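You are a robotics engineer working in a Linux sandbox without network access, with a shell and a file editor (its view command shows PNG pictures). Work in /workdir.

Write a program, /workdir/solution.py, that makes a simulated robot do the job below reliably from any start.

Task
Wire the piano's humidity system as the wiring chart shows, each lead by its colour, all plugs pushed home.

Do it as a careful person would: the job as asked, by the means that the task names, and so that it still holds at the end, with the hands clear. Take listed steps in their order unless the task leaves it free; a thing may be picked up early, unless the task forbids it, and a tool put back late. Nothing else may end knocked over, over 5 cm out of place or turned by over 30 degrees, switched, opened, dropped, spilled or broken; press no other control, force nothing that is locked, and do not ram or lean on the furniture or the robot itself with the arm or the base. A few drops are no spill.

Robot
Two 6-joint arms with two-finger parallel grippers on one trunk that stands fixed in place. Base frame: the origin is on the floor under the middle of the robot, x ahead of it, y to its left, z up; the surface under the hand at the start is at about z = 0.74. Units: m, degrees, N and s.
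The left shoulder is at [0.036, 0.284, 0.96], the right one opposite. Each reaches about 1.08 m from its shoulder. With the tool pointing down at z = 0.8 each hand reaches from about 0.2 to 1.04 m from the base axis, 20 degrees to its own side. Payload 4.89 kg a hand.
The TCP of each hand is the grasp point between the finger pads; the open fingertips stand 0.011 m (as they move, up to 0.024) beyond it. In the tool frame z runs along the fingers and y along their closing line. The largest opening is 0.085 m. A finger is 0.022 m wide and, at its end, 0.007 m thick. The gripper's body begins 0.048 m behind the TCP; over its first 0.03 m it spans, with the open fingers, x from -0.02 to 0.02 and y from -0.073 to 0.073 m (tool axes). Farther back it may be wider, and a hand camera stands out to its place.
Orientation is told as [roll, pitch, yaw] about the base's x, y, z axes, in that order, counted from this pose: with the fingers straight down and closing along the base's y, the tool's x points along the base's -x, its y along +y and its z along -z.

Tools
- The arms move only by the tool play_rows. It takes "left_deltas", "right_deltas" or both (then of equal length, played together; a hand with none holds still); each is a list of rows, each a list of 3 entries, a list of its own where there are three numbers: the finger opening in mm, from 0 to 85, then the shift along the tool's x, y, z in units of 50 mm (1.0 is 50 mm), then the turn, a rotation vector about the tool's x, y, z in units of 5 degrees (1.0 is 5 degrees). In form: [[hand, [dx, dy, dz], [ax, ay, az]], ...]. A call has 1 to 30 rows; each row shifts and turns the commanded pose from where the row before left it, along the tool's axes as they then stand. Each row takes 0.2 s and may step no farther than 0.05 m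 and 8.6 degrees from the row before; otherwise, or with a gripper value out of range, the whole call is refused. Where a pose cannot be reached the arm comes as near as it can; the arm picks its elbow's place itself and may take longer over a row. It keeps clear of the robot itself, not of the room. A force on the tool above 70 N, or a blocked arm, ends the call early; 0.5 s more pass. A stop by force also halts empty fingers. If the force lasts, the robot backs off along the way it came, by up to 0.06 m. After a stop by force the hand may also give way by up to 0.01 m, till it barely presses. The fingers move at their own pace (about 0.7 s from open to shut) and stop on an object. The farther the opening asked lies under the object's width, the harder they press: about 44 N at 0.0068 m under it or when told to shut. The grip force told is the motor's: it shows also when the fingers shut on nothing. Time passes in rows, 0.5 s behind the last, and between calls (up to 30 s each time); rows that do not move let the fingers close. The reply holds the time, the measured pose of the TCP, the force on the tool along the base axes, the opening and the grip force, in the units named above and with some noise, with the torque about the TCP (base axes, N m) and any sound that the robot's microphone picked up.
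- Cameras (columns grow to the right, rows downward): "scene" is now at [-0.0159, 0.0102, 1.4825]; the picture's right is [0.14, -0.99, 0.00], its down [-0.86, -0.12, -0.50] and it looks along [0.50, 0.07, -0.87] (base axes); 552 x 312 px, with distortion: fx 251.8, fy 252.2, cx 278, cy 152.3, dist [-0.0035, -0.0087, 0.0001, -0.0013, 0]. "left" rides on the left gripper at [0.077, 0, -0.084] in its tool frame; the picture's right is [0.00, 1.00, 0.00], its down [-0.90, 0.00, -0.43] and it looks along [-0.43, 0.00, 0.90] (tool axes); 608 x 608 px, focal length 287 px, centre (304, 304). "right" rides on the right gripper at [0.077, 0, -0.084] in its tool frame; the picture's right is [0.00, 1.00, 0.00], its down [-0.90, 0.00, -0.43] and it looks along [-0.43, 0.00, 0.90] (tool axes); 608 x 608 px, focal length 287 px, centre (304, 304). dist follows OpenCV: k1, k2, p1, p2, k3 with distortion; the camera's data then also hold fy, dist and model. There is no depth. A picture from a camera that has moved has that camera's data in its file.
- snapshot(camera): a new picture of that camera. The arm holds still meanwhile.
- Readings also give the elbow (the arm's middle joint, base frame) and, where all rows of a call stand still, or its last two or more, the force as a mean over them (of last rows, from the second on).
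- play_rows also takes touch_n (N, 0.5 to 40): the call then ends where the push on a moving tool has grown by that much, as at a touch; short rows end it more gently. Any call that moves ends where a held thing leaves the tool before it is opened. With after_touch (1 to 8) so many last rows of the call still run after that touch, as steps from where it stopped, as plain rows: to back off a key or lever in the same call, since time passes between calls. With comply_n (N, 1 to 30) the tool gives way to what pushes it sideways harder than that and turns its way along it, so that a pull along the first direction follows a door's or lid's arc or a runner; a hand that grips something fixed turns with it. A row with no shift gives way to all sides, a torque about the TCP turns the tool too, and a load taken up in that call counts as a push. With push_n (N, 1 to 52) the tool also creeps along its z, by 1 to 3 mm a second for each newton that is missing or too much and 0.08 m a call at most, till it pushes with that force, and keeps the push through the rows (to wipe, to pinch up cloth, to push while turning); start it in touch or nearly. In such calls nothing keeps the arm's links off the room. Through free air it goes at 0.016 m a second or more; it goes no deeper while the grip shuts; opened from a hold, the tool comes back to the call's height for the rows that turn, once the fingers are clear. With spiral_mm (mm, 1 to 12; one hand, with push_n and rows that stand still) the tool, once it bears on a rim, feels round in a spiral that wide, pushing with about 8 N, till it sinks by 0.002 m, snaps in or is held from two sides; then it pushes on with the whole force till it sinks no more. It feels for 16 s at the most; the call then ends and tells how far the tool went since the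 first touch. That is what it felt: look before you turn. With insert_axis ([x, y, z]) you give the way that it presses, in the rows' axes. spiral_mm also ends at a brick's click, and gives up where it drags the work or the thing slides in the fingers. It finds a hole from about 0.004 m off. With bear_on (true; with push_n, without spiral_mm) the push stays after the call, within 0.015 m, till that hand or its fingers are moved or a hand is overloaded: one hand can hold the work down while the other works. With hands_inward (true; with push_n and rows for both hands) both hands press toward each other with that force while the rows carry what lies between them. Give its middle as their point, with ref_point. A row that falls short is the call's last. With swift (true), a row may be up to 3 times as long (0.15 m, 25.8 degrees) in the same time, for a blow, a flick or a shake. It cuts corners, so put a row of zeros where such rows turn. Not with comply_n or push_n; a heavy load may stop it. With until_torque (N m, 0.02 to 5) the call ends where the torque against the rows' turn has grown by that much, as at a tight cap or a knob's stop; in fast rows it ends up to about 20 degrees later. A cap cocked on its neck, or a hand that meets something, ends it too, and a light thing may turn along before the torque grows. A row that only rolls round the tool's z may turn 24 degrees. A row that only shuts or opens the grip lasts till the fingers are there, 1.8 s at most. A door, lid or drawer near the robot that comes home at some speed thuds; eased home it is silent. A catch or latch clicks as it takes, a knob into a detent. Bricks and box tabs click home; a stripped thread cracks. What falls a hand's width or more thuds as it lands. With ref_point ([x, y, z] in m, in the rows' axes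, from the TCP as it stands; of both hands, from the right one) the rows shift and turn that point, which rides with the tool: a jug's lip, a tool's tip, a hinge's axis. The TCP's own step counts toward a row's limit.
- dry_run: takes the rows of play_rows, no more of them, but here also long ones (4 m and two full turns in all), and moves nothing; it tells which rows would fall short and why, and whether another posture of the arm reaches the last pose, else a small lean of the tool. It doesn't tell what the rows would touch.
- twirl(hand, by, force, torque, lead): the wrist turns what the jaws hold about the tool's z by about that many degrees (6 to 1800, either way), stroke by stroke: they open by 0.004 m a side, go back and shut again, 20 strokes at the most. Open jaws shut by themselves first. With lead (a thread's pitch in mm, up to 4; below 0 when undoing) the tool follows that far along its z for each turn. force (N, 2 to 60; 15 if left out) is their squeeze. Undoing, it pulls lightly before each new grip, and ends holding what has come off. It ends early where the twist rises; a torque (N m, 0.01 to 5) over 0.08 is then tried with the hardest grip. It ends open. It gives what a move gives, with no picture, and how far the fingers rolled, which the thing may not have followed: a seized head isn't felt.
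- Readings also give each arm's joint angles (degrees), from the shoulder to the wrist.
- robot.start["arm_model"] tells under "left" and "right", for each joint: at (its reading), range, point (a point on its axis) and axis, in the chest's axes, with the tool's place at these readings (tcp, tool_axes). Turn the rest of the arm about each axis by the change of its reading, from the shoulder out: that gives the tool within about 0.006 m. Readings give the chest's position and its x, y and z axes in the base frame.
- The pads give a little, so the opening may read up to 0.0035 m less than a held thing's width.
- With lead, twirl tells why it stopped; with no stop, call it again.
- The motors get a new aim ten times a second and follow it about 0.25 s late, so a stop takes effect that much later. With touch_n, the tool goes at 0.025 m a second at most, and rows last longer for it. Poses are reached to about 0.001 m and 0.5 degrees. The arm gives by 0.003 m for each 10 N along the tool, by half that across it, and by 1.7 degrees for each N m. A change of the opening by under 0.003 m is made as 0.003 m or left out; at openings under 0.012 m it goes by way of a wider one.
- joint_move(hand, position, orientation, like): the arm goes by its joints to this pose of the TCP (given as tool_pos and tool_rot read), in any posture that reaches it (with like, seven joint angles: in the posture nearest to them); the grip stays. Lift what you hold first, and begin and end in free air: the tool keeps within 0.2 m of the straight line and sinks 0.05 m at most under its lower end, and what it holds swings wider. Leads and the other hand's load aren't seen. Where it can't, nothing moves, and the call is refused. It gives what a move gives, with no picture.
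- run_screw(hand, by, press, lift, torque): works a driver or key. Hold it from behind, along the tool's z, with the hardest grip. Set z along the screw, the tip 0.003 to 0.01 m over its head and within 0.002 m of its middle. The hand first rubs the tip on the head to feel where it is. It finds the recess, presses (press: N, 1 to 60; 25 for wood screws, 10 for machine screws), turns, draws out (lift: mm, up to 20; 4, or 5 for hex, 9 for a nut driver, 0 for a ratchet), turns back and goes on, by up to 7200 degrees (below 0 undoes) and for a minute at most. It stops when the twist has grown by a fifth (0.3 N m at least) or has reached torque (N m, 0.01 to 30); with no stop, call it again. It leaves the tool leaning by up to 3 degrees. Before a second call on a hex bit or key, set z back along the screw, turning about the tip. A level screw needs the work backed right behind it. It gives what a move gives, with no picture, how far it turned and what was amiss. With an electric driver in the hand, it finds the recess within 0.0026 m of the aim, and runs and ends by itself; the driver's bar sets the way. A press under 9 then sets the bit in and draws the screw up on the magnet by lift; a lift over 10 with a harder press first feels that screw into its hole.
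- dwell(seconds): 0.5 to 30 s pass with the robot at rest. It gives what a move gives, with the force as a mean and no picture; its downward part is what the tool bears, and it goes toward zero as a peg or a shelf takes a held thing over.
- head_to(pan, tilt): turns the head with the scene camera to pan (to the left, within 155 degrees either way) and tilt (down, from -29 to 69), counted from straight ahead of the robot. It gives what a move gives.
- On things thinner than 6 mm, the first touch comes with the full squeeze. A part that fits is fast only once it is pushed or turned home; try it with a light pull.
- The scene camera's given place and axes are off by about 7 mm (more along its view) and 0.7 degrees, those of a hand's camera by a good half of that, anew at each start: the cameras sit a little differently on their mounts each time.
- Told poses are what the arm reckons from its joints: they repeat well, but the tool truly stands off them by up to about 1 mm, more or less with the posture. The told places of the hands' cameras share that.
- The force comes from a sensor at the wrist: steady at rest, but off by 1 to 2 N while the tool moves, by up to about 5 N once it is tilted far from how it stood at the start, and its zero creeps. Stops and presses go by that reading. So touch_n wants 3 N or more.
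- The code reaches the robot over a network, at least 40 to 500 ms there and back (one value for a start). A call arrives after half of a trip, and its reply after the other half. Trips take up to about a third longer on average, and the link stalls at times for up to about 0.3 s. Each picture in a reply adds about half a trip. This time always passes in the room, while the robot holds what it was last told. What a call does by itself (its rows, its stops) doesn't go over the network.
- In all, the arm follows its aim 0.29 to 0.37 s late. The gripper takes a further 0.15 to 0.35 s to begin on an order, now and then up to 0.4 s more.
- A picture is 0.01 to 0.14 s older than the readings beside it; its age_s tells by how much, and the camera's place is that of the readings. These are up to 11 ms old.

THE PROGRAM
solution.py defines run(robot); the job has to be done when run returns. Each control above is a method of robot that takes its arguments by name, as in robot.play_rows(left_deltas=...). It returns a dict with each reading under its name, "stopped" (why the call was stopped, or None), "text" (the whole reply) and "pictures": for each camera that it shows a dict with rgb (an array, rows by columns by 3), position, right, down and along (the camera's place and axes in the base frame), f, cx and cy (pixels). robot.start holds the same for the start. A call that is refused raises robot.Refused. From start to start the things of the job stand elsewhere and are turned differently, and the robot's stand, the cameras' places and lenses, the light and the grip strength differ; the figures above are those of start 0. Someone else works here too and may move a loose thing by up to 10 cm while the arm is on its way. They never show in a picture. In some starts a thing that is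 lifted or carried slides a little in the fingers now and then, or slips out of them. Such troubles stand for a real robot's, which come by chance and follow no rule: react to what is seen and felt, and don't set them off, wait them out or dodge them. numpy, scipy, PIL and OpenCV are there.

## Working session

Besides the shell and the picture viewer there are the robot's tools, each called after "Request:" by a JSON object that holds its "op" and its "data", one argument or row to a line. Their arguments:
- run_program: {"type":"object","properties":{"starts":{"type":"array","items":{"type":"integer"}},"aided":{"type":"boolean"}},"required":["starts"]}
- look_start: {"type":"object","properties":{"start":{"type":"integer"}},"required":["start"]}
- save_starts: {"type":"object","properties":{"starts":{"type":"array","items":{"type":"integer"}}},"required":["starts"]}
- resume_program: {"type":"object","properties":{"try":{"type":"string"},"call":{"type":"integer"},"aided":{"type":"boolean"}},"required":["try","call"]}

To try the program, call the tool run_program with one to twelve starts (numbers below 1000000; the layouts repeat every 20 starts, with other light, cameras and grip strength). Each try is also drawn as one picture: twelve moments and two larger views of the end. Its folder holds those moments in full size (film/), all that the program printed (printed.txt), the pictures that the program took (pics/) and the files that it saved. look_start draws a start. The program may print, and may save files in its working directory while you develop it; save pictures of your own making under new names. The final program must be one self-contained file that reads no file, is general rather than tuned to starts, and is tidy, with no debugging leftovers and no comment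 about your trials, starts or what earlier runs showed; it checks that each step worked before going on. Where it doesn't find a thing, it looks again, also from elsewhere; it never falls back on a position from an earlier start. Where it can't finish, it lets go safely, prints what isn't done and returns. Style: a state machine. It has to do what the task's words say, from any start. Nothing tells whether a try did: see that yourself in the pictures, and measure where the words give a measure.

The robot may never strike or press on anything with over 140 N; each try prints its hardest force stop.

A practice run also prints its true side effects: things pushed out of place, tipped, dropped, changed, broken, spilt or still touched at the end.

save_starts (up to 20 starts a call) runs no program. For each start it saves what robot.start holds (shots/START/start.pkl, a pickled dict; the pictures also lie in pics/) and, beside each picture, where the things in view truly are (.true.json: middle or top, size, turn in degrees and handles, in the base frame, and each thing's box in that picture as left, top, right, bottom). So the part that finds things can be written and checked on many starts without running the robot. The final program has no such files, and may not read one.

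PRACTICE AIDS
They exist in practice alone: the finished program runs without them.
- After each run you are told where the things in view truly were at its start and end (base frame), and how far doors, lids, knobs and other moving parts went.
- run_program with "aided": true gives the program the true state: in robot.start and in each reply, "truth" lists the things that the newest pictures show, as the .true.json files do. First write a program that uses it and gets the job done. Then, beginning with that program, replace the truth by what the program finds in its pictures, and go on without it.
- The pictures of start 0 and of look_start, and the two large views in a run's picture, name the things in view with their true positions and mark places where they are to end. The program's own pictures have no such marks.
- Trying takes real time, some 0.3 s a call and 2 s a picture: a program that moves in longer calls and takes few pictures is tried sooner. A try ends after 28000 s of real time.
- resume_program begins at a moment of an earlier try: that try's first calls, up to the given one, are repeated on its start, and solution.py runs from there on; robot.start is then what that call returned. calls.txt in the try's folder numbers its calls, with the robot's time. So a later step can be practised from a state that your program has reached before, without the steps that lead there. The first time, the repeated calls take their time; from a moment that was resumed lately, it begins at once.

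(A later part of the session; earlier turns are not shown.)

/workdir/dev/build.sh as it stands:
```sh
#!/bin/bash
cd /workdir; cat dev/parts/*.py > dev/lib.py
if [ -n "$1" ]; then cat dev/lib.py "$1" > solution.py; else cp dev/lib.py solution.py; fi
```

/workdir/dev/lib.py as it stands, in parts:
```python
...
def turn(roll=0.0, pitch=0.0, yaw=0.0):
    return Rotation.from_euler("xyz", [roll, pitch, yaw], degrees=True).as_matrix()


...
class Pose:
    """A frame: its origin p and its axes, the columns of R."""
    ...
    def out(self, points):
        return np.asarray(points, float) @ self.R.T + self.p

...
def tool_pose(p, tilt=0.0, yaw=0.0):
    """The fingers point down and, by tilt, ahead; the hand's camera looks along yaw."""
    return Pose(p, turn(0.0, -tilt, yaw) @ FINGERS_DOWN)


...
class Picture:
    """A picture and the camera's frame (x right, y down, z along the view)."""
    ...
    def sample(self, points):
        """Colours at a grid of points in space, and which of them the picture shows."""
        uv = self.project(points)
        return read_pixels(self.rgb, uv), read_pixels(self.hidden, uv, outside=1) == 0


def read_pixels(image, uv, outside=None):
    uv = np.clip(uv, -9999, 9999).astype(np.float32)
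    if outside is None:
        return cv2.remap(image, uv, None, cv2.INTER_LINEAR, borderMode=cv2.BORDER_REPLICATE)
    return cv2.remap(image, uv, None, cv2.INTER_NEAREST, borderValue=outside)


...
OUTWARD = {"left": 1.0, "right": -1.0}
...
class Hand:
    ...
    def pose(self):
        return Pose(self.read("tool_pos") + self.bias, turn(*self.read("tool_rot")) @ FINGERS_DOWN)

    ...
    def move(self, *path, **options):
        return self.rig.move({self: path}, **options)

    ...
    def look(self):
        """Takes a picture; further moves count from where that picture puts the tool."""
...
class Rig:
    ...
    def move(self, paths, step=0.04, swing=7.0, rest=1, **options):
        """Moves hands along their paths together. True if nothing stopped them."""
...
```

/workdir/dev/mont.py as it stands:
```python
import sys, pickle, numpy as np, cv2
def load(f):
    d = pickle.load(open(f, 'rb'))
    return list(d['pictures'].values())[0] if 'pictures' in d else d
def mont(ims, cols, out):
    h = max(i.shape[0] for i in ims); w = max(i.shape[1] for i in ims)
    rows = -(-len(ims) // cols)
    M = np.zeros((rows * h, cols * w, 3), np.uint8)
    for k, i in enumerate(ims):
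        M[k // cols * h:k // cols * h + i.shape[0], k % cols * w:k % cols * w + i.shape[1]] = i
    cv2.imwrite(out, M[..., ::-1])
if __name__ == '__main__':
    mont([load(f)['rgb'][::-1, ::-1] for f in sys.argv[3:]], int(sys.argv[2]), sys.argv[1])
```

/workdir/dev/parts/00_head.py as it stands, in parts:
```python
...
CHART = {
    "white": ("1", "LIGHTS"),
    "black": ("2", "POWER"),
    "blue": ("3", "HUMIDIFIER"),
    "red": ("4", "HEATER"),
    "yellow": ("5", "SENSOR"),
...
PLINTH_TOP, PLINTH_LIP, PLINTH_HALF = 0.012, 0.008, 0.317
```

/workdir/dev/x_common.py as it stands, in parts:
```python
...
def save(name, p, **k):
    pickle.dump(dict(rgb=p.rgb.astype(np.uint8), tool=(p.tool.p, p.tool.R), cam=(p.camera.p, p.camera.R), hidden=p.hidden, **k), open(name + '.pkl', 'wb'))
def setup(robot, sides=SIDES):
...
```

Request:
{"op": "run_program", "data": {
  "starts": [1],
  "aided": true
}}

```text
start 1: the program ran to its end; ended at 190 s after 129 calls; force stops 0; side effects: none; picture: runs/007_start1/film.png
truly, at the start (base frame, m): black lead middle [0.4, 0.102, 0.744]; black plug middle [0.394, 0.313, 0.747], turned -11.0 degrees; black plug middle [0.422, -0.109, 0.747], turned -180.0 degrees; red lead middle [0.51, 0.174, 0.743]; red plug middle [0.491, 0.387, 0.747], turned 5.0 degrees; red plug middle [0.531, -0.038, 0.747], turned -175.0 degrees; white lead middle [0.404, 0.034, 0.743]; white plug middle [0.415, 0.249, 0.747], turned -1.0 degrees; white plug middle [0.393, -0.181, 0.747], turned 177.0 degrees; yellow lead middle [0.566, 0.177, 0.743]; yellow plug middle [0.562, 0.393, 0.747], turned 1.0 degrees; yellow plug middle [0.571, -0.039, 0.747], turned -179.0 degrees; blue lead middle [0.503, 0.059, 0.743]; blue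 plug middle [0.489, 0.273, 0.747], turned 4.0 degrees; blue plug middle [0.517, -0.154, 0.747], turned -176.0 degrees; pedal box cover middle [0.532, 0.545, 0.768], turned 0.0 degrees
truly, at the end (base frame, m): black lead middle [0.463, 0.061, 0.757]; black plug middle [0.621, 0.137, 0.782], turned -90.0 degrees; black plug middle [0.428, -0.122, 0.747], turned -174.0 degrees; red lead middle [0.519, 0.081, 0.756]; red plug middle [0.62, 0.073, 0.782], turned -90.0 degrees; red plug middle [0.546, -0.064, 0.747], turned 22.0 degrees; white lead middle [0.475, 0.04, 0.75]; white plug middle [0.621, 0.169, 0.782], turned -90.0 degrees; white plug middle [0.39, -0.15, 0.747], turned 173.0 degrees; yellow lead middle [0.536, 0.018, 0.758]; yellow plug middle [0.622, 0.041, 0.782], turned -91.0 degrees; yellow plug middle [0.602, -0.139, 0.747], turned 23.0 degrees; blue lead middle [0.493, 0.017, 0.752]; blue plug middle [0.621, 0.105, 0.782], turned -90.0 degrees; blue plug middle [0.519, -0.164, 0.747], turned -158.0 degrees; polish bottle middle [0.425, -0.42, 0.799], turned -90.0 degrees
2 gap 9.6 yz [-0.1  0.3] F [-7.5  0.2  1.1] w 0.0137 t 115.3 
3 gap 8.7 yz [-0.1  0.3] F [-10.3   0.2   1.4] w 0.0137 t 116.4 
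4 gap 8.4 yz [-0.1  0.4] F [-12.1   0.6   1.5] w 0.0137 t 117.5 
5 gap 8.0 yz [-0.2  0.4] F [-14.8   0.7   1.9] w 0.0137 t 118.7 
6 gap 4.5 yz [-0.1  0.4] F [-9.3  0.5  1. ] w 0.0137 t 119.8 ['heard: snap']
back gap 4.2 yz [-0.1  0.3] F [-4.4  0.6 -0.4] w 0.0137 t 121.0 
back gap 4.2 yz [-0.1  0.2] F [-0.8 -0.2 -0.4] w 0.0137 t 122.4 
[{'name': 'red plug', 'centre': [0.62, 0.073, 0.782], 'size': [0.014, 0.014, 0.048], 'yaw': -90.0, 'tilt': 90, 'foot_top_z': [0.774, 0.79]}, {'name': 'red plug', 'centre': [0.546, -0.064, 0.747], 'size': [0.014, 0.014, 0.048], 'yaw': 23.0, 'tilt': 90, 'foot_top_z': [0.739, 0.755]}]
===== blue
w 0.014 [ 6.67974341e-05 -1.46665443e-04  6.53350768e-04]
socket [ 0.00000000e+00 -9.31308642e-05  4.23401385e-02]
near gap 13.9 yz [ 2.1 -2.8] F [-0.4  0.  -0.4] w 0.014 t 145.5 
near gap 13.3 yz [ 2.2 -2.7] F [-6.7 -0.1  0.9] w 0.014 t 146.8 
spiral gap 3.2 yz [-0.1  0.5] F [-1.6  0.3  0.5] w 0.0137 t 153.0 ['the left tool went since the first touch: [0.0112, -0.0023, 0.0039]', 'heard: snap', 'stopped in row 5 (left hand): it sank and bears again, or is held from two sides; the commanded pose is now the measured one']
back gap 3.3 yz [-0.1  0.2] F [ 5.4 -0.4 -1.4] w 0.0137 t 154.3 
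[{'name': 'blue plug', 'centre': [0.621, 0.105, 0.782], 'size': [0.014, 0.014, 0.048], 'yaw': -90.0, 'tilt': 91, 'foot_top_z': [0.774, 0.79]}, {'name': 'blue plug', 'centre': [0.519, -0.164, 0.747], 'size': [0.014, 0.014, 0.048], 'yaw': -158.0, 'tilt': 90, 'foot_top_z': [0.738, 0.756]}]
===== black
w 0.014 [ 0.00016714 -0.00017477  0.00025153]
socket [0.         0.03204222 0.0422873 ]
near gap 14.4 yz [-0.2  0.2] F [-0.3  0.1 -0.1] w 0.014 t 178.1 
near gap 11.5 yz [-0.5  0.3] F [-3.3 -2.1  1.7] w 0.014 t 179.4 
spiral gap 1.9 yz [-0.1 -0.2] F [-2.3 -0.3  0. ] w 0.014 t 184.7 ['the left tool went since the first touch: [0.012, -0.0004, 0.0006]', 'heard: snap', 'stopped in row 5 (left hand): it sank and bears again, or is held from two sides; the commanded pose is now the measured one']
back gap 1.9 yz [-0.1 -0.3] F [ 2.5 -0.2 -0.6] w 0.014 t 186.0 
[{'name': 'black plug', 'centre': [0.621, 0.137, 0.782], 'size': [0.014, 0.014, 0.048], 'yaw': -90.0, 'tilt': 90, 'foot_top_z': [0.774, 0.79]}, {'name': 'black plug', 'centre': [0.428, -0.122, 0.747], 'size': [0.014, 0.014, 0.048], 'yaw': -174.0, 'tilt': 90, 'foot_top_z': [0.738, 0.756]}]
```

```bash
cd /workdir; head -38 runs/007_start1/printed.txt | cut -c1-130; cat > dev/mm.py <<'EOF'
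import sys,pickle; sys.path.insert(0,'/workdir/dev')
from mont import *
mont([load(f)['rgb'][::-1,::-1] for f in sys.argv[2:]],int(sys.argv[1]),'/workdir/v/m.png')
EOF
cd runs/007_start1; python3 ../../dev/mm.py 3 white2.pkl red0.pkl black1.pkl black2.pkl black3.pkl yellow3.pkl
```

```text
left [0.6364 0.1048 0.7404] -0.07855283958045943
===== white
w 0.016 [ 8.56086084e-04 -4.45793896e-04 -3.55612586e-05]
socket [0.         0.06384818 0.04197758]
near gap 15.5 yz [-1.   0.7] F [-0.4  0.3 -0.1] w 0.016 t 37.0 
near gap 13.0 yz [-0.2  0.1] F [-3.  -0.2  2.4] w 0.016 t 38.3 
0 gap 13.0 yz [-0.2  0.1] F [-3.1  0.1  2.6] w 0.016 t 39.4 
1 gap 11.9 yz [-0.1  0. ] F [-6.3 -0.2  3.7] w 0.016 t 40.5 
2 gap 9.7 yz [0.1 0. ] F [-3.3 -0.6  2.9] w 0.016 t 41.6 
3 gap 9.2 yz [0.1 0. ] F [-5.7 -0.6  3.8] w 0.016 t 42.7 
4 gap 9.0 yz [0.1 0.1] F [-8.2 -0.6  4.3] w 0.016 t 43.8 
5 gap 8.1 yz [0.2 0.2] F [-10.8  -0.3   5. ] w 0.016 t 44.9 
6 gap 7.4 yz [-0.2  0.3] F [-13.9  -0.2   5.4] w 0.016 t 46.0 
7 gap 4.1 yz [-0.   0.4] F [-9.7 -0.6  5. ] w 0.016 t 47.1 ['heard: snap']
back gap 4.0 yz [-0.   0.2] F [-0.8 -0.1  2.5] w 0.016 t 48.4 
[{'name': 'white plug', 'centre': [0.621, 0.169, 0.782], 'size': [0.016, 0.014, 0.051], 'yaw': -90.0, 'tilt': 91, 'foot_top_z': [0
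===== yellow
w 0.014 [ 0.0005554   0.00032099 -0.00038805]
socket [ 0.         -0.06427926  0.0421693 ]
near gap 18.6 yz [-0.6 -0.6] F [-0.4  0.2  0.1] w 0.014 t 72.0 
near gap 14.9 yz [ 0.4 -0.5] F [-1.9 -1.7  0.1] w 0.014 t 73.3 
0 gap 14.3 yz [-0.2 -0.3] F [-1.9 -1.8 -0.5] w 0.014 t 74.4 
1 gap 13.1 yz [-0.1 -0.3] F [-3.3 -0.7  0.4] w 0.014 t 75.5 
2 gap 12.2 yz [-0.2 -0.6] F [-5.2 -1.   0.4] w 0.014 t 76.6 
3 gap 10.0 yz [-0.  -0.3] F [-3.3 -1.   0.1] w 0.014 t 77.7 
4 gap 9.1 yz [-0.1 -0.3] F [-4.3 -1.2  0.3] w 0.014 t 78.8 
5 gap 8.5 yz [ 0.  -0.3] F [-7.5 -0.9  0.8] w 0.014 t 79.9 
6 gap 8.2 yz [-0.  -0.3] F [-9.  -0.8  0.9] w 0.014 t 81.0 
7 gap 7.3 yz [-0.3 -0.2] F [-12.7  -0.6   1.6] w 0.014 t 82.1 
8 gap 7.0 yz [-0.3 -0.2] F [-14.3  -0.6   2.1] w 0.014 t 83.2 
9 gap 3.5 yz [ 0.1 -0.4] F [-9.5 -1.6  0.4] w 0.014 t 84.3 ['heard: snap']
back gap 3.4 yz [ 0.1 -0.5] F [-4.3 -1.4 -0.9] w 0.014 t 85.6 
back gap 3.4 yz [ 0.1 -0.5] F [-0.6 -3.9 -1.3] w 0.014 t 86.9 
[{'name': 'yellow plug', 'centre': [0.622, 0.041, 0.782], 'size': [0.014, 0.014, 0.052], 'yaw': -91.0, 'tilt': 90, 'foot_top_z': [
===== red
w 0.014 [-0.00024259 -0.0006381  -0.00018421]
socket [ 0.         -0.03194695  0.04209336]
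near gap 14.1 yz [-0.1 -0.6] F [-0.7 -0.3  0.2] w 0.014 t 110.7 
```

View /workdir/v/m.png

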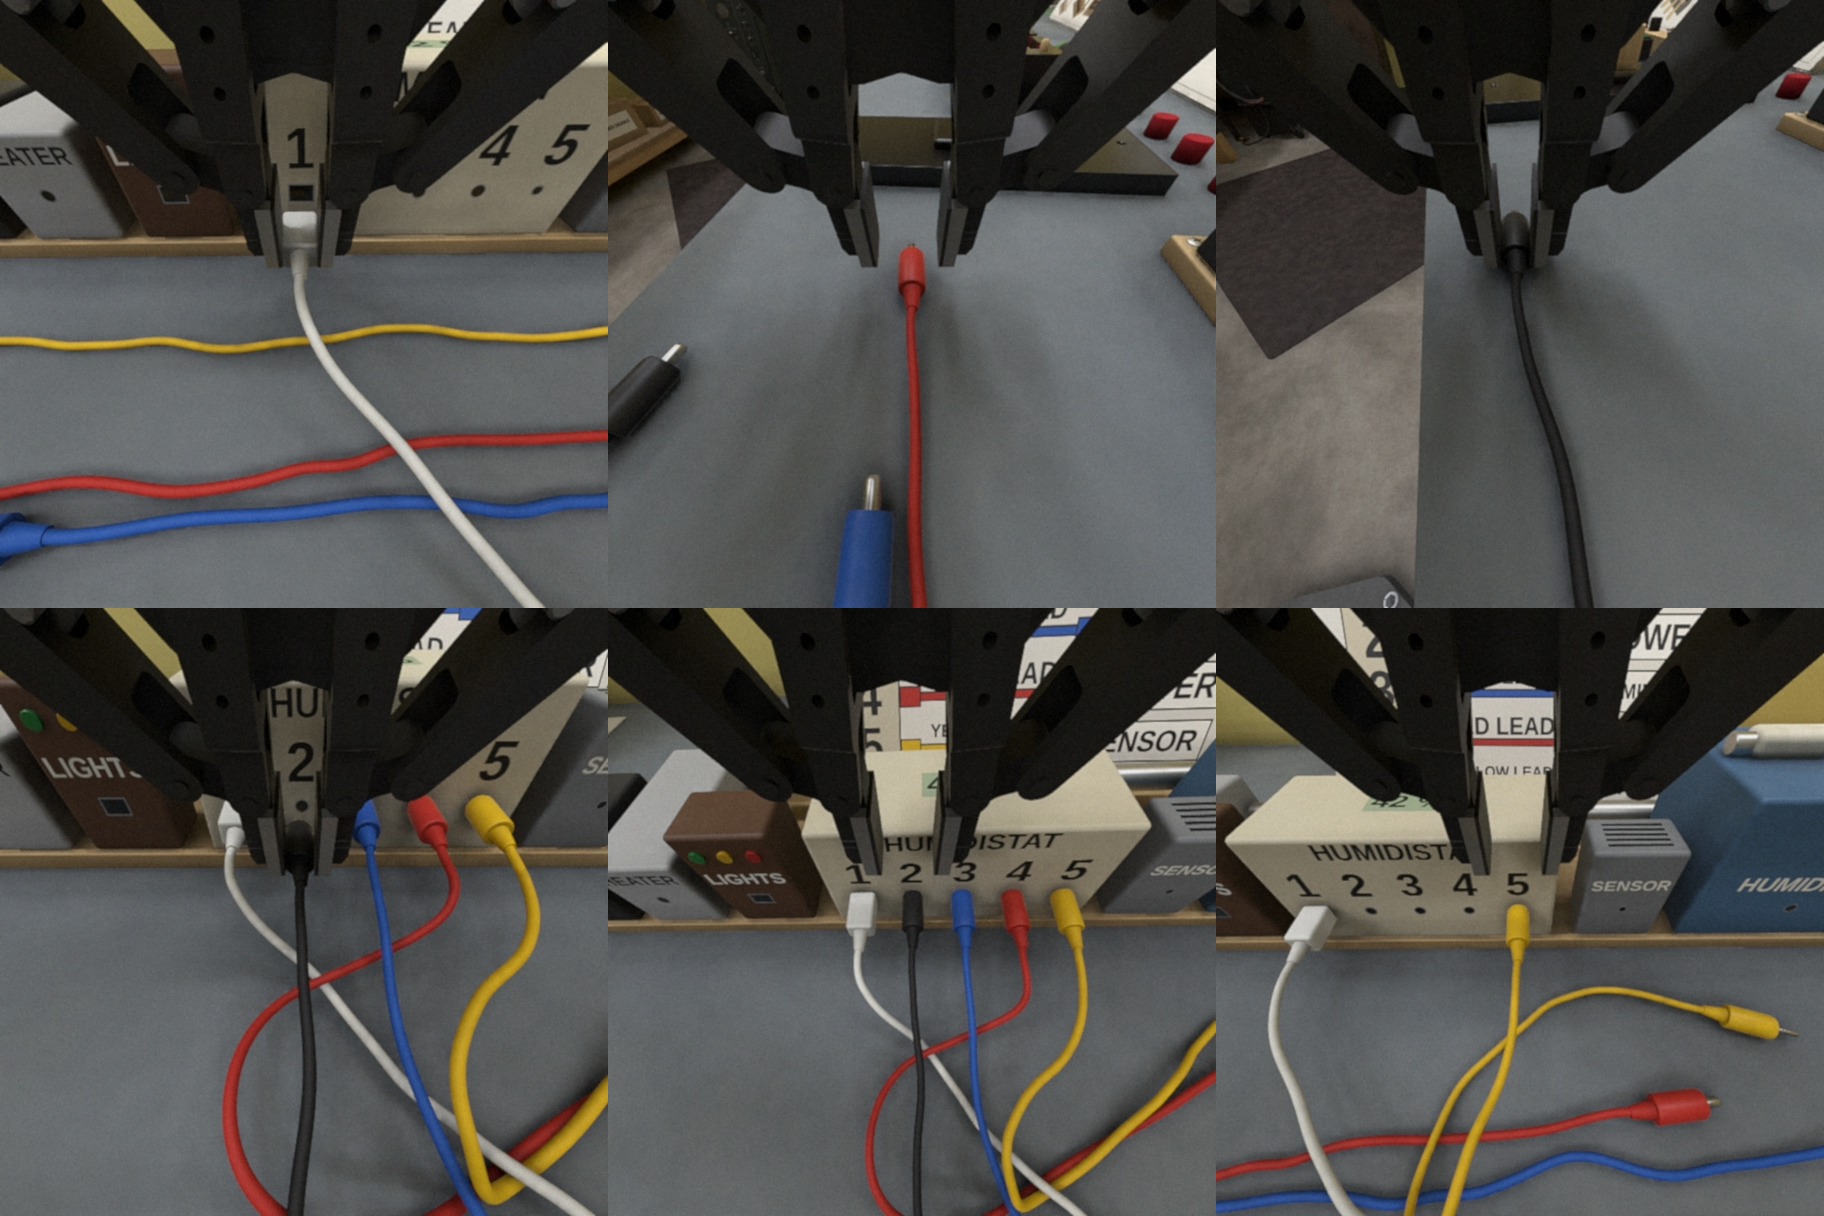

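```bash
cd /workdir; ls runs/007_start1/film; python3 -c "
from PIL import Image
im=Image.open('runs/007_start1/film.png'); print(im.size)"; ls -l --time-style=full-iso runs/007_start1/solution.py runs/007_start1/film.png runs/007_start1/white0.pkl
```

```text
00_0s.png
01_20s.png
02_35s.png
03_46s.png
04_62s.png
05_81s.png
06_94s.png
07_115s.png
08_136s.png
09_153s.png
10_170s.png
11_190s.png
(1280, 1000)
-rw-r--r-- 1 agent agent 1406577 1970-01-01 00:00:00.000000000 +0000 runs/007_start1/film.png
-rw-r--r-- 1 agent agent   22522 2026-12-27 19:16:50.359482833 +0000 runs/007_start1/solution.py
-rw-r--r-- 1 agent agent 1479256 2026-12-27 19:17:19.788811621 +0000 runs/007_start1/white0.pkl
```

View /workdir/runs/007_start1/film.png

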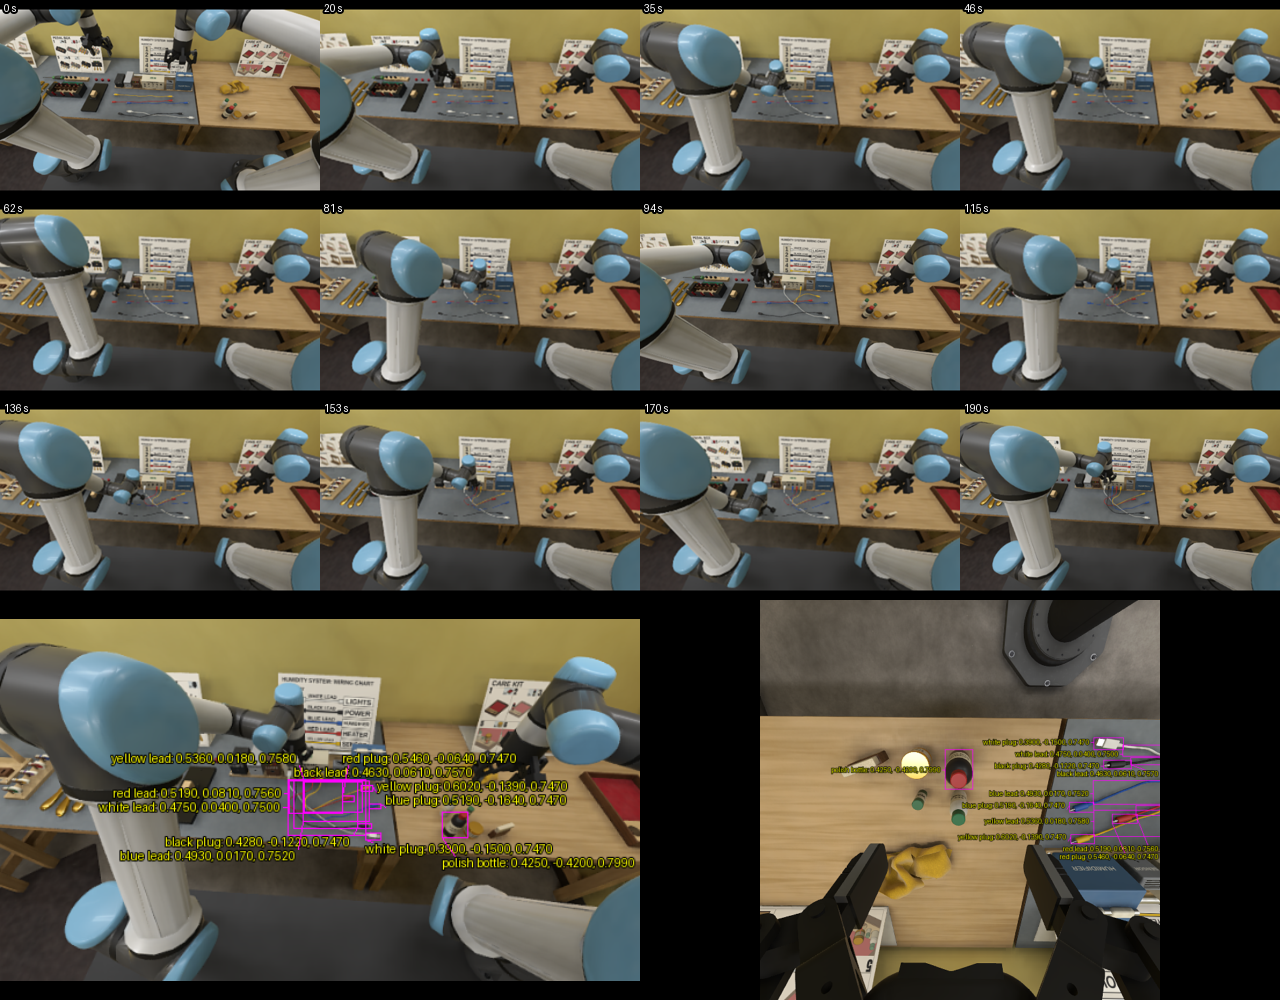

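```bash
cd /workdir; for s in 0 1 2 3 7 8; do stat -c '%n %y' runs/006_start$s/solution.py runs/006_start$s/cal.pkl; done | cut -c1-70; stat -c '%n %y' runs/007_start1/*.pkl | sort -k3 | cut -c17-50 | tr '\n' ' '; cat > dev/t1.py <<'EOF'
import sys,pickle; sys.path.insert(0,'dev')
from lib import *
from mont import mont
def ld(f):
    d=pickle.load(open(f,'rb')); C=Pose(*d['cam'])
    p=Picture(dict(rgb=d['rgb'],position=C.p,right=C.R[:,0],down=C.R[:,1],along=C.R[:,2],f=287.,cx=304.,cy=304.)); p.tool=Pose(*d['tool']); p.hidden=d['hidden']; p.d=d; return p
if __name__=='__main__':
  outs=[]
  D=pickle.load(open('runs/006_start1/cal.pkl','rb'))
  for k,c,yaw in [('white3',(0.517,-0.154),-176),('white3',(0.562,0.393),1),('yellow3',(0.531,-0.038),-175),('yellow3',(0.571,-0.039),-179),('white0',(0.415,0.249),-1),('yellow0',(0.562,0.393),1),('red0',(0.491,0.387),5),('red0',(0.489,0.273),4),('black0',(0.394,0.313),-11)]:
    p=ld(f'runs/007_start1/{k}.pkl')
    A,B=np.meshgrid(np.arange(-0.04,0.04,0.0002),np.arange(0.02,-0.02,-0.0002))
    im,_=p.sample(Pose([*c,0.7474],turn(yaw=yaw+90)).out(np.stack([A,B,A*0],-1)))
    im=(255*(im/255)**0.7).astype(np.uint8)
    for i in range(0,400,25): im[:8 if i%50 else 16,i]=255
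    outs.append(im)
  p=ld('runs/007_start1/black2.pkl'); im=p.rgb.astype(np.uint8).copy(); im[p.hidden>0]=im[p.hidden>0]//2+np.array([60,0,0],np.uint8)
  mont(outs,3,'v/m.png'); a=cv2.imread('v/m.png'); cv2.imwrite('v/m.png',np.hstack([a,im[::-1,::-1,::-1][:600]]))
EOF
python3 dev/t1.py
```

```text
runs/006_start0/solution.py 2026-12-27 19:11:44.640483896 +0000
runs/006_start0/cal.pkl 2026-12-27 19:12:51.788800317 +0000
runs/006_start1/solution.py 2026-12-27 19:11:43.649666298 +0000
runs/006_start1/cal.pkl 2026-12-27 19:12:55.176853558 +0000
runs/006_start2/solution.py 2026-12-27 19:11:43.494894377 +0000
runs/006_start2/cal.pkl 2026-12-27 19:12:55.424800471 +0000
runs/006_start3/solution.py 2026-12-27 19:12:21.240878585 +0000
runs/006_start3/cal.pkl 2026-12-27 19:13:31.988802013 +0000
runs/006_start7/solution.py 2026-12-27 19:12:20.275456534 +0000
runs/006_start7/cal.pkl 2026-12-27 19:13:28.204801853 +0000
runs/006_start8/solution.py 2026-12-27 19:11:42.731896311 +0000
runs/006_start8/cal.pkl 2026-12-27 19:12:54.804800444 +0000
white0.pkl 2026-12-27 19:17:19.788 white1.pkl 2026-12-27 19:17:25.970 white2.pkl 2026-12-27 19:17:42.804 white3.pkl 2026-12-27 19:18:14.557 yellow0.pkl 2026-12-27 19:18:25.96 yellow1.pkl 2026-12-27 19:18:31.95 yellow2.pkl 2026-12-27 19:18:49.81 yellow3.pkl 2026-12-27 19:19:24.96 red0.pkl 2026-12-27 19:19:36.83469 red1.pkl 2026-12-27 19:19:43.85992 red2.pkl 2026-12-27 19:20:07.23114 red3.pkl 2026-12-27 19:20:34.10460 blue0.pkl 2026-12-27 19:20:43.0268 blue1.pkl 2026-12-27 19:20:47.8988 blue2.pkl 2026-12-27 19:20:59.9619 blue3.pkl 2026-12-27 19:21:22.5637 black0.pkl 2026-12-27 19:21:31.061 black1.pkl 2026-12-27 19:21:37.706 black2.pkl 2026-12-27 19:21:54.034 black3.pkl 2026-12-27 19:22:15.136 
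```

View /workdir/v/m.png

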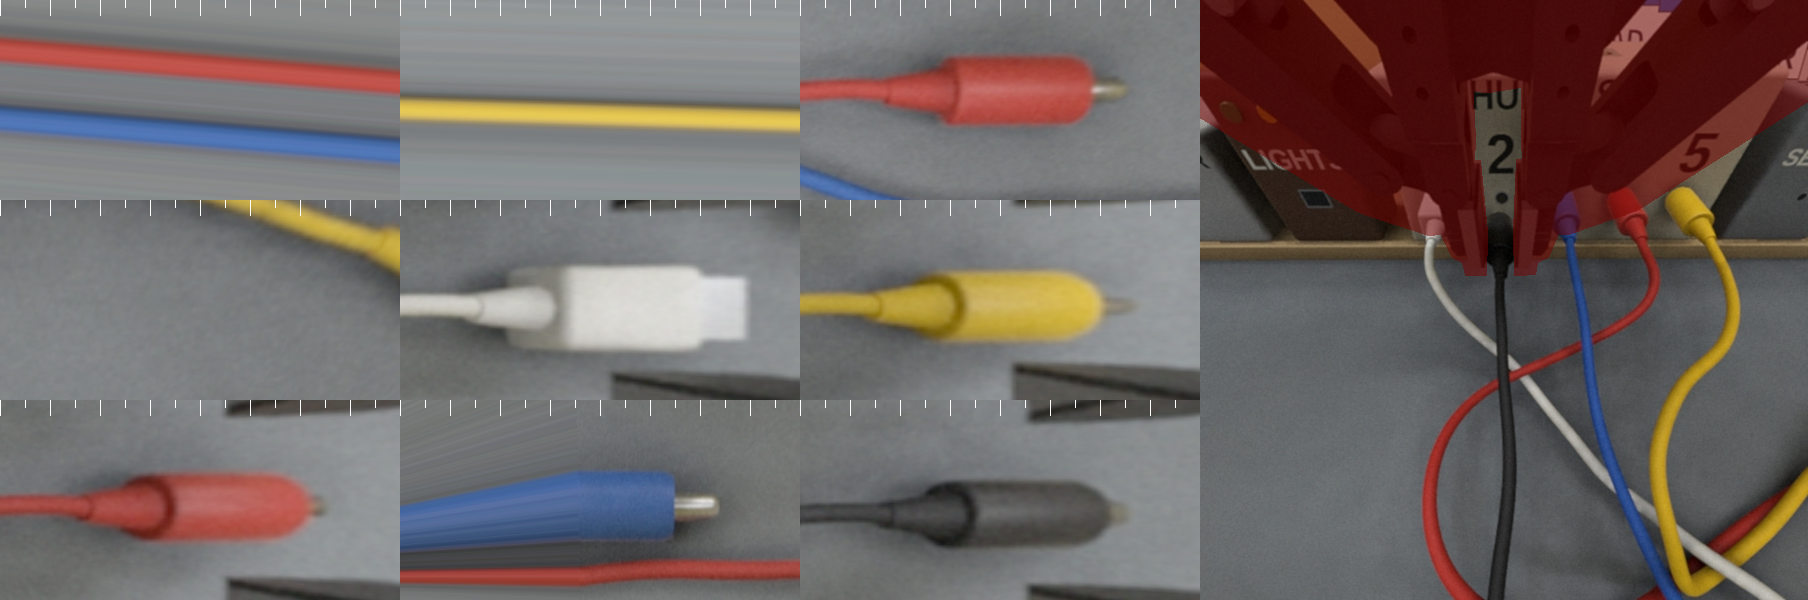

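```bash
cd /workdir; cat > dev/parts/30_leads.py <<'EOF'


# ---------------------------------------------------------------- seeing the leads
COLOURS = tuple(CHART)
CELL = 0.001
AREA_X, AREA_Y = (-0.34, 0.0), (-0.42, 0.46)


def ramp(value, low, high):
    return np.clip((value - low) / (high - low), 0.0, 1.0)


def likeness(rgb, table, brightness):
    """How much each pixel looks like each lead, 0 to 1, beside a table of that colour and brightness."""
    red, green, blue = np.moveaxis(np.log((rgb + 8) / (table + 8)), -1, 0)
    light = np.log((rgb.mean(-1) + 8) / (brightness + 8))
    grey = 1 - ramp(np.maximum(abs(red - blue - 0.1), abs(red - green)), 0.3, 0.45)
    return {
        "red": ramp(red - green, 0.45, 0.7),
        "yellow": ramp(green - blue, 0.5, 0.75) * (1 - ramp(red - green, 0.45, 0.7)),
        "blue": ramp(blue - red, 0.45, 0.75),
        "white": ramp(light, 0.15, 0.28) * grey,
        "black": ramp(-light, 0.28, 0.5) * grey,
    }


class TopView:
    """A picture redrawn on the level of the lying plugs, a millimetre a cell, in the board's frame."""

    def __init__(self, picture, board, xs=AREA_X, ys=AREA_Y):
        self.picture, self.board = picture, board
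        self.origin = np.array([xs[0], ys[0]])
        x, y = np.meshgrid(np.arange(*xs, CELL), np.arange(*ys, CELL), indexing="ij")
        self.rgb, seen = picture.sample(board.out(np.stack([x, y, np.full_like(x, PLUG_RADIUS)], -1)))
        self.seen = seen & ((x < -PLINTH_LIP - 0.001) | (abs(y) > PLINTH_HALF + 0.01))
        middle = self.seen & (x > -0.25) & (y > -0.3) & (y < 0.34)
        self.table = np.median(self.rgb[middle], axis=0) if middle.any() else np.full(3, 110.0)
        grey = np.where(self.seen, self.rgb.mean(-1), self.table.mean()).astype(np.uint8)
        self.brightness = cv2.medianBlur(grey, 51).astype(np.float32)
        self.like = {colour: (layer * self.seen).astype(np.float32)
                     for colour, layer in likeness(self.rgb, self.table, self.brightness).items()}

    def at(self, layer, points):
        """A layer's values at points given in the board's frame."""
        cells = (np.asarray(points)[..., :2] - self.origin) / CELL
        flat = read_pixels(layer.astype(np.float32), cells.reshape(1, -1, 2)[..., ::-1], outside=0)
        return flat.reshape(cells.shape[:-1])


def plug_stencils(colour):
    """Zones round a plug, as x and |y| ranges in mm, with their weights in its score."""
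    front = 30 if colour == "white" else 20
    return (((-12, 12), (0, 5.5), 1.0), ((-22, -16), (0, 2.5), 0.3), ((-14, 14), (11.5, 14.5), -0.6),
            ((-28, -20), (7.5, 12), -0.3), ((front, front + 12), (0, 6), -0.6))


def find_plugs(view, colour):
    """Lying plugs of one colour: (score, pose in the board's frame), best first."""
    layer = view.like[colour]
    thick = cv2.blur(layer, (9, 9))
    found = []
    for _ in range(6):
        i, j = np.unravel_index(thick.argmax(), thick.shape)
        if thick[i, j] < 0.75:
            break
        thick[max(i - 20, 0):i + 21, max(j - 20, 0):j + 21] = 0
        patch = cv2.getRectSubPix(layer, (151, 151), (float(j), float(i)))
        x, y = np.mgrid[-45:46, -45:46].astype(np.float32)
        best = (0.0, None)
        for yaw in range(0, 360, 6):
            cos, sin = math.cos(math.radians(yaw)), math.sin(math.radians(yaw))
            along, across = x * cos + y * sin, abs(y * cos - x * sin)
            kernel = np.zeros_like(x)
            for (x0, x1), (y0, y1), weight in plug_stencils(colour):
                zone = (along >= x0) & (along <= x1) & (across >= y0) & (across <= y1)
                kernel += zone * (weight / zone.sum())
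            score = cv2.matchTemplate(patch, kernel, cv2.TM_CCORR) / 1.3
            a, b = np.unravel_index(score.argmax(), score.shape)
            if score[a, b] > best[0]:
                place = view.origin + CELL * np.array([i + a - 30, j + b - 30])
                best = (float(score[a, b]), Pose([*place, PLUG_RADIUS], turn(yaw=yaw)))
        if best[0] > 0.55 and all(np.linalg.norm(best[1].p - pose.p) > 0.013 for _, pose in found):
            found.append(best)
    return sorted(found, key=lambda item: -item[0])
EOF
cat >> dev/parts/00_head.py <<'EOF'

# A plug's frame has its origin in the middle of the body; x points along the pin.
PLUG_RADIUS, PLUG_HALF_LENGTH, SLEEVE_END = 0.007, 0.014, -0.025
PLUG_WIDTH = {"white": 0.016, "black": 0.014, "blue": 0.014, "red": 0.014, "yellow": 0.014}
PIN_LENGTH = {"white": 0.012, "black": 0.0095, "blue": 0.0095, "red": 0.0095, "yellow": 0.014}
CORD_LENGTH = 0.385
EOF
cat dev/x_common.py > dev/x_sv.py; cat >> dev/x_sv.py <<'EOF'
def run(robot):
    rig = setup(robot)
    L, R = rig.hands['left'], rig.hands['right']
    rig.move({h: [h.board @ tool_pose([-0.115, 0.02 + OUTWARD[s] * 0.17, 0.215])] for s, h in rig.hands.items()})
    truth = robot.snapshot(camera='scene')['truth']
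    for s, h in rig.hands.items():
        save('sv_' + s, h.look(), board=(h.board.p, h.board.R), truth=truth)
EOF
dev/build.sh dev/x_sv.py
```

```text
(no output)
```

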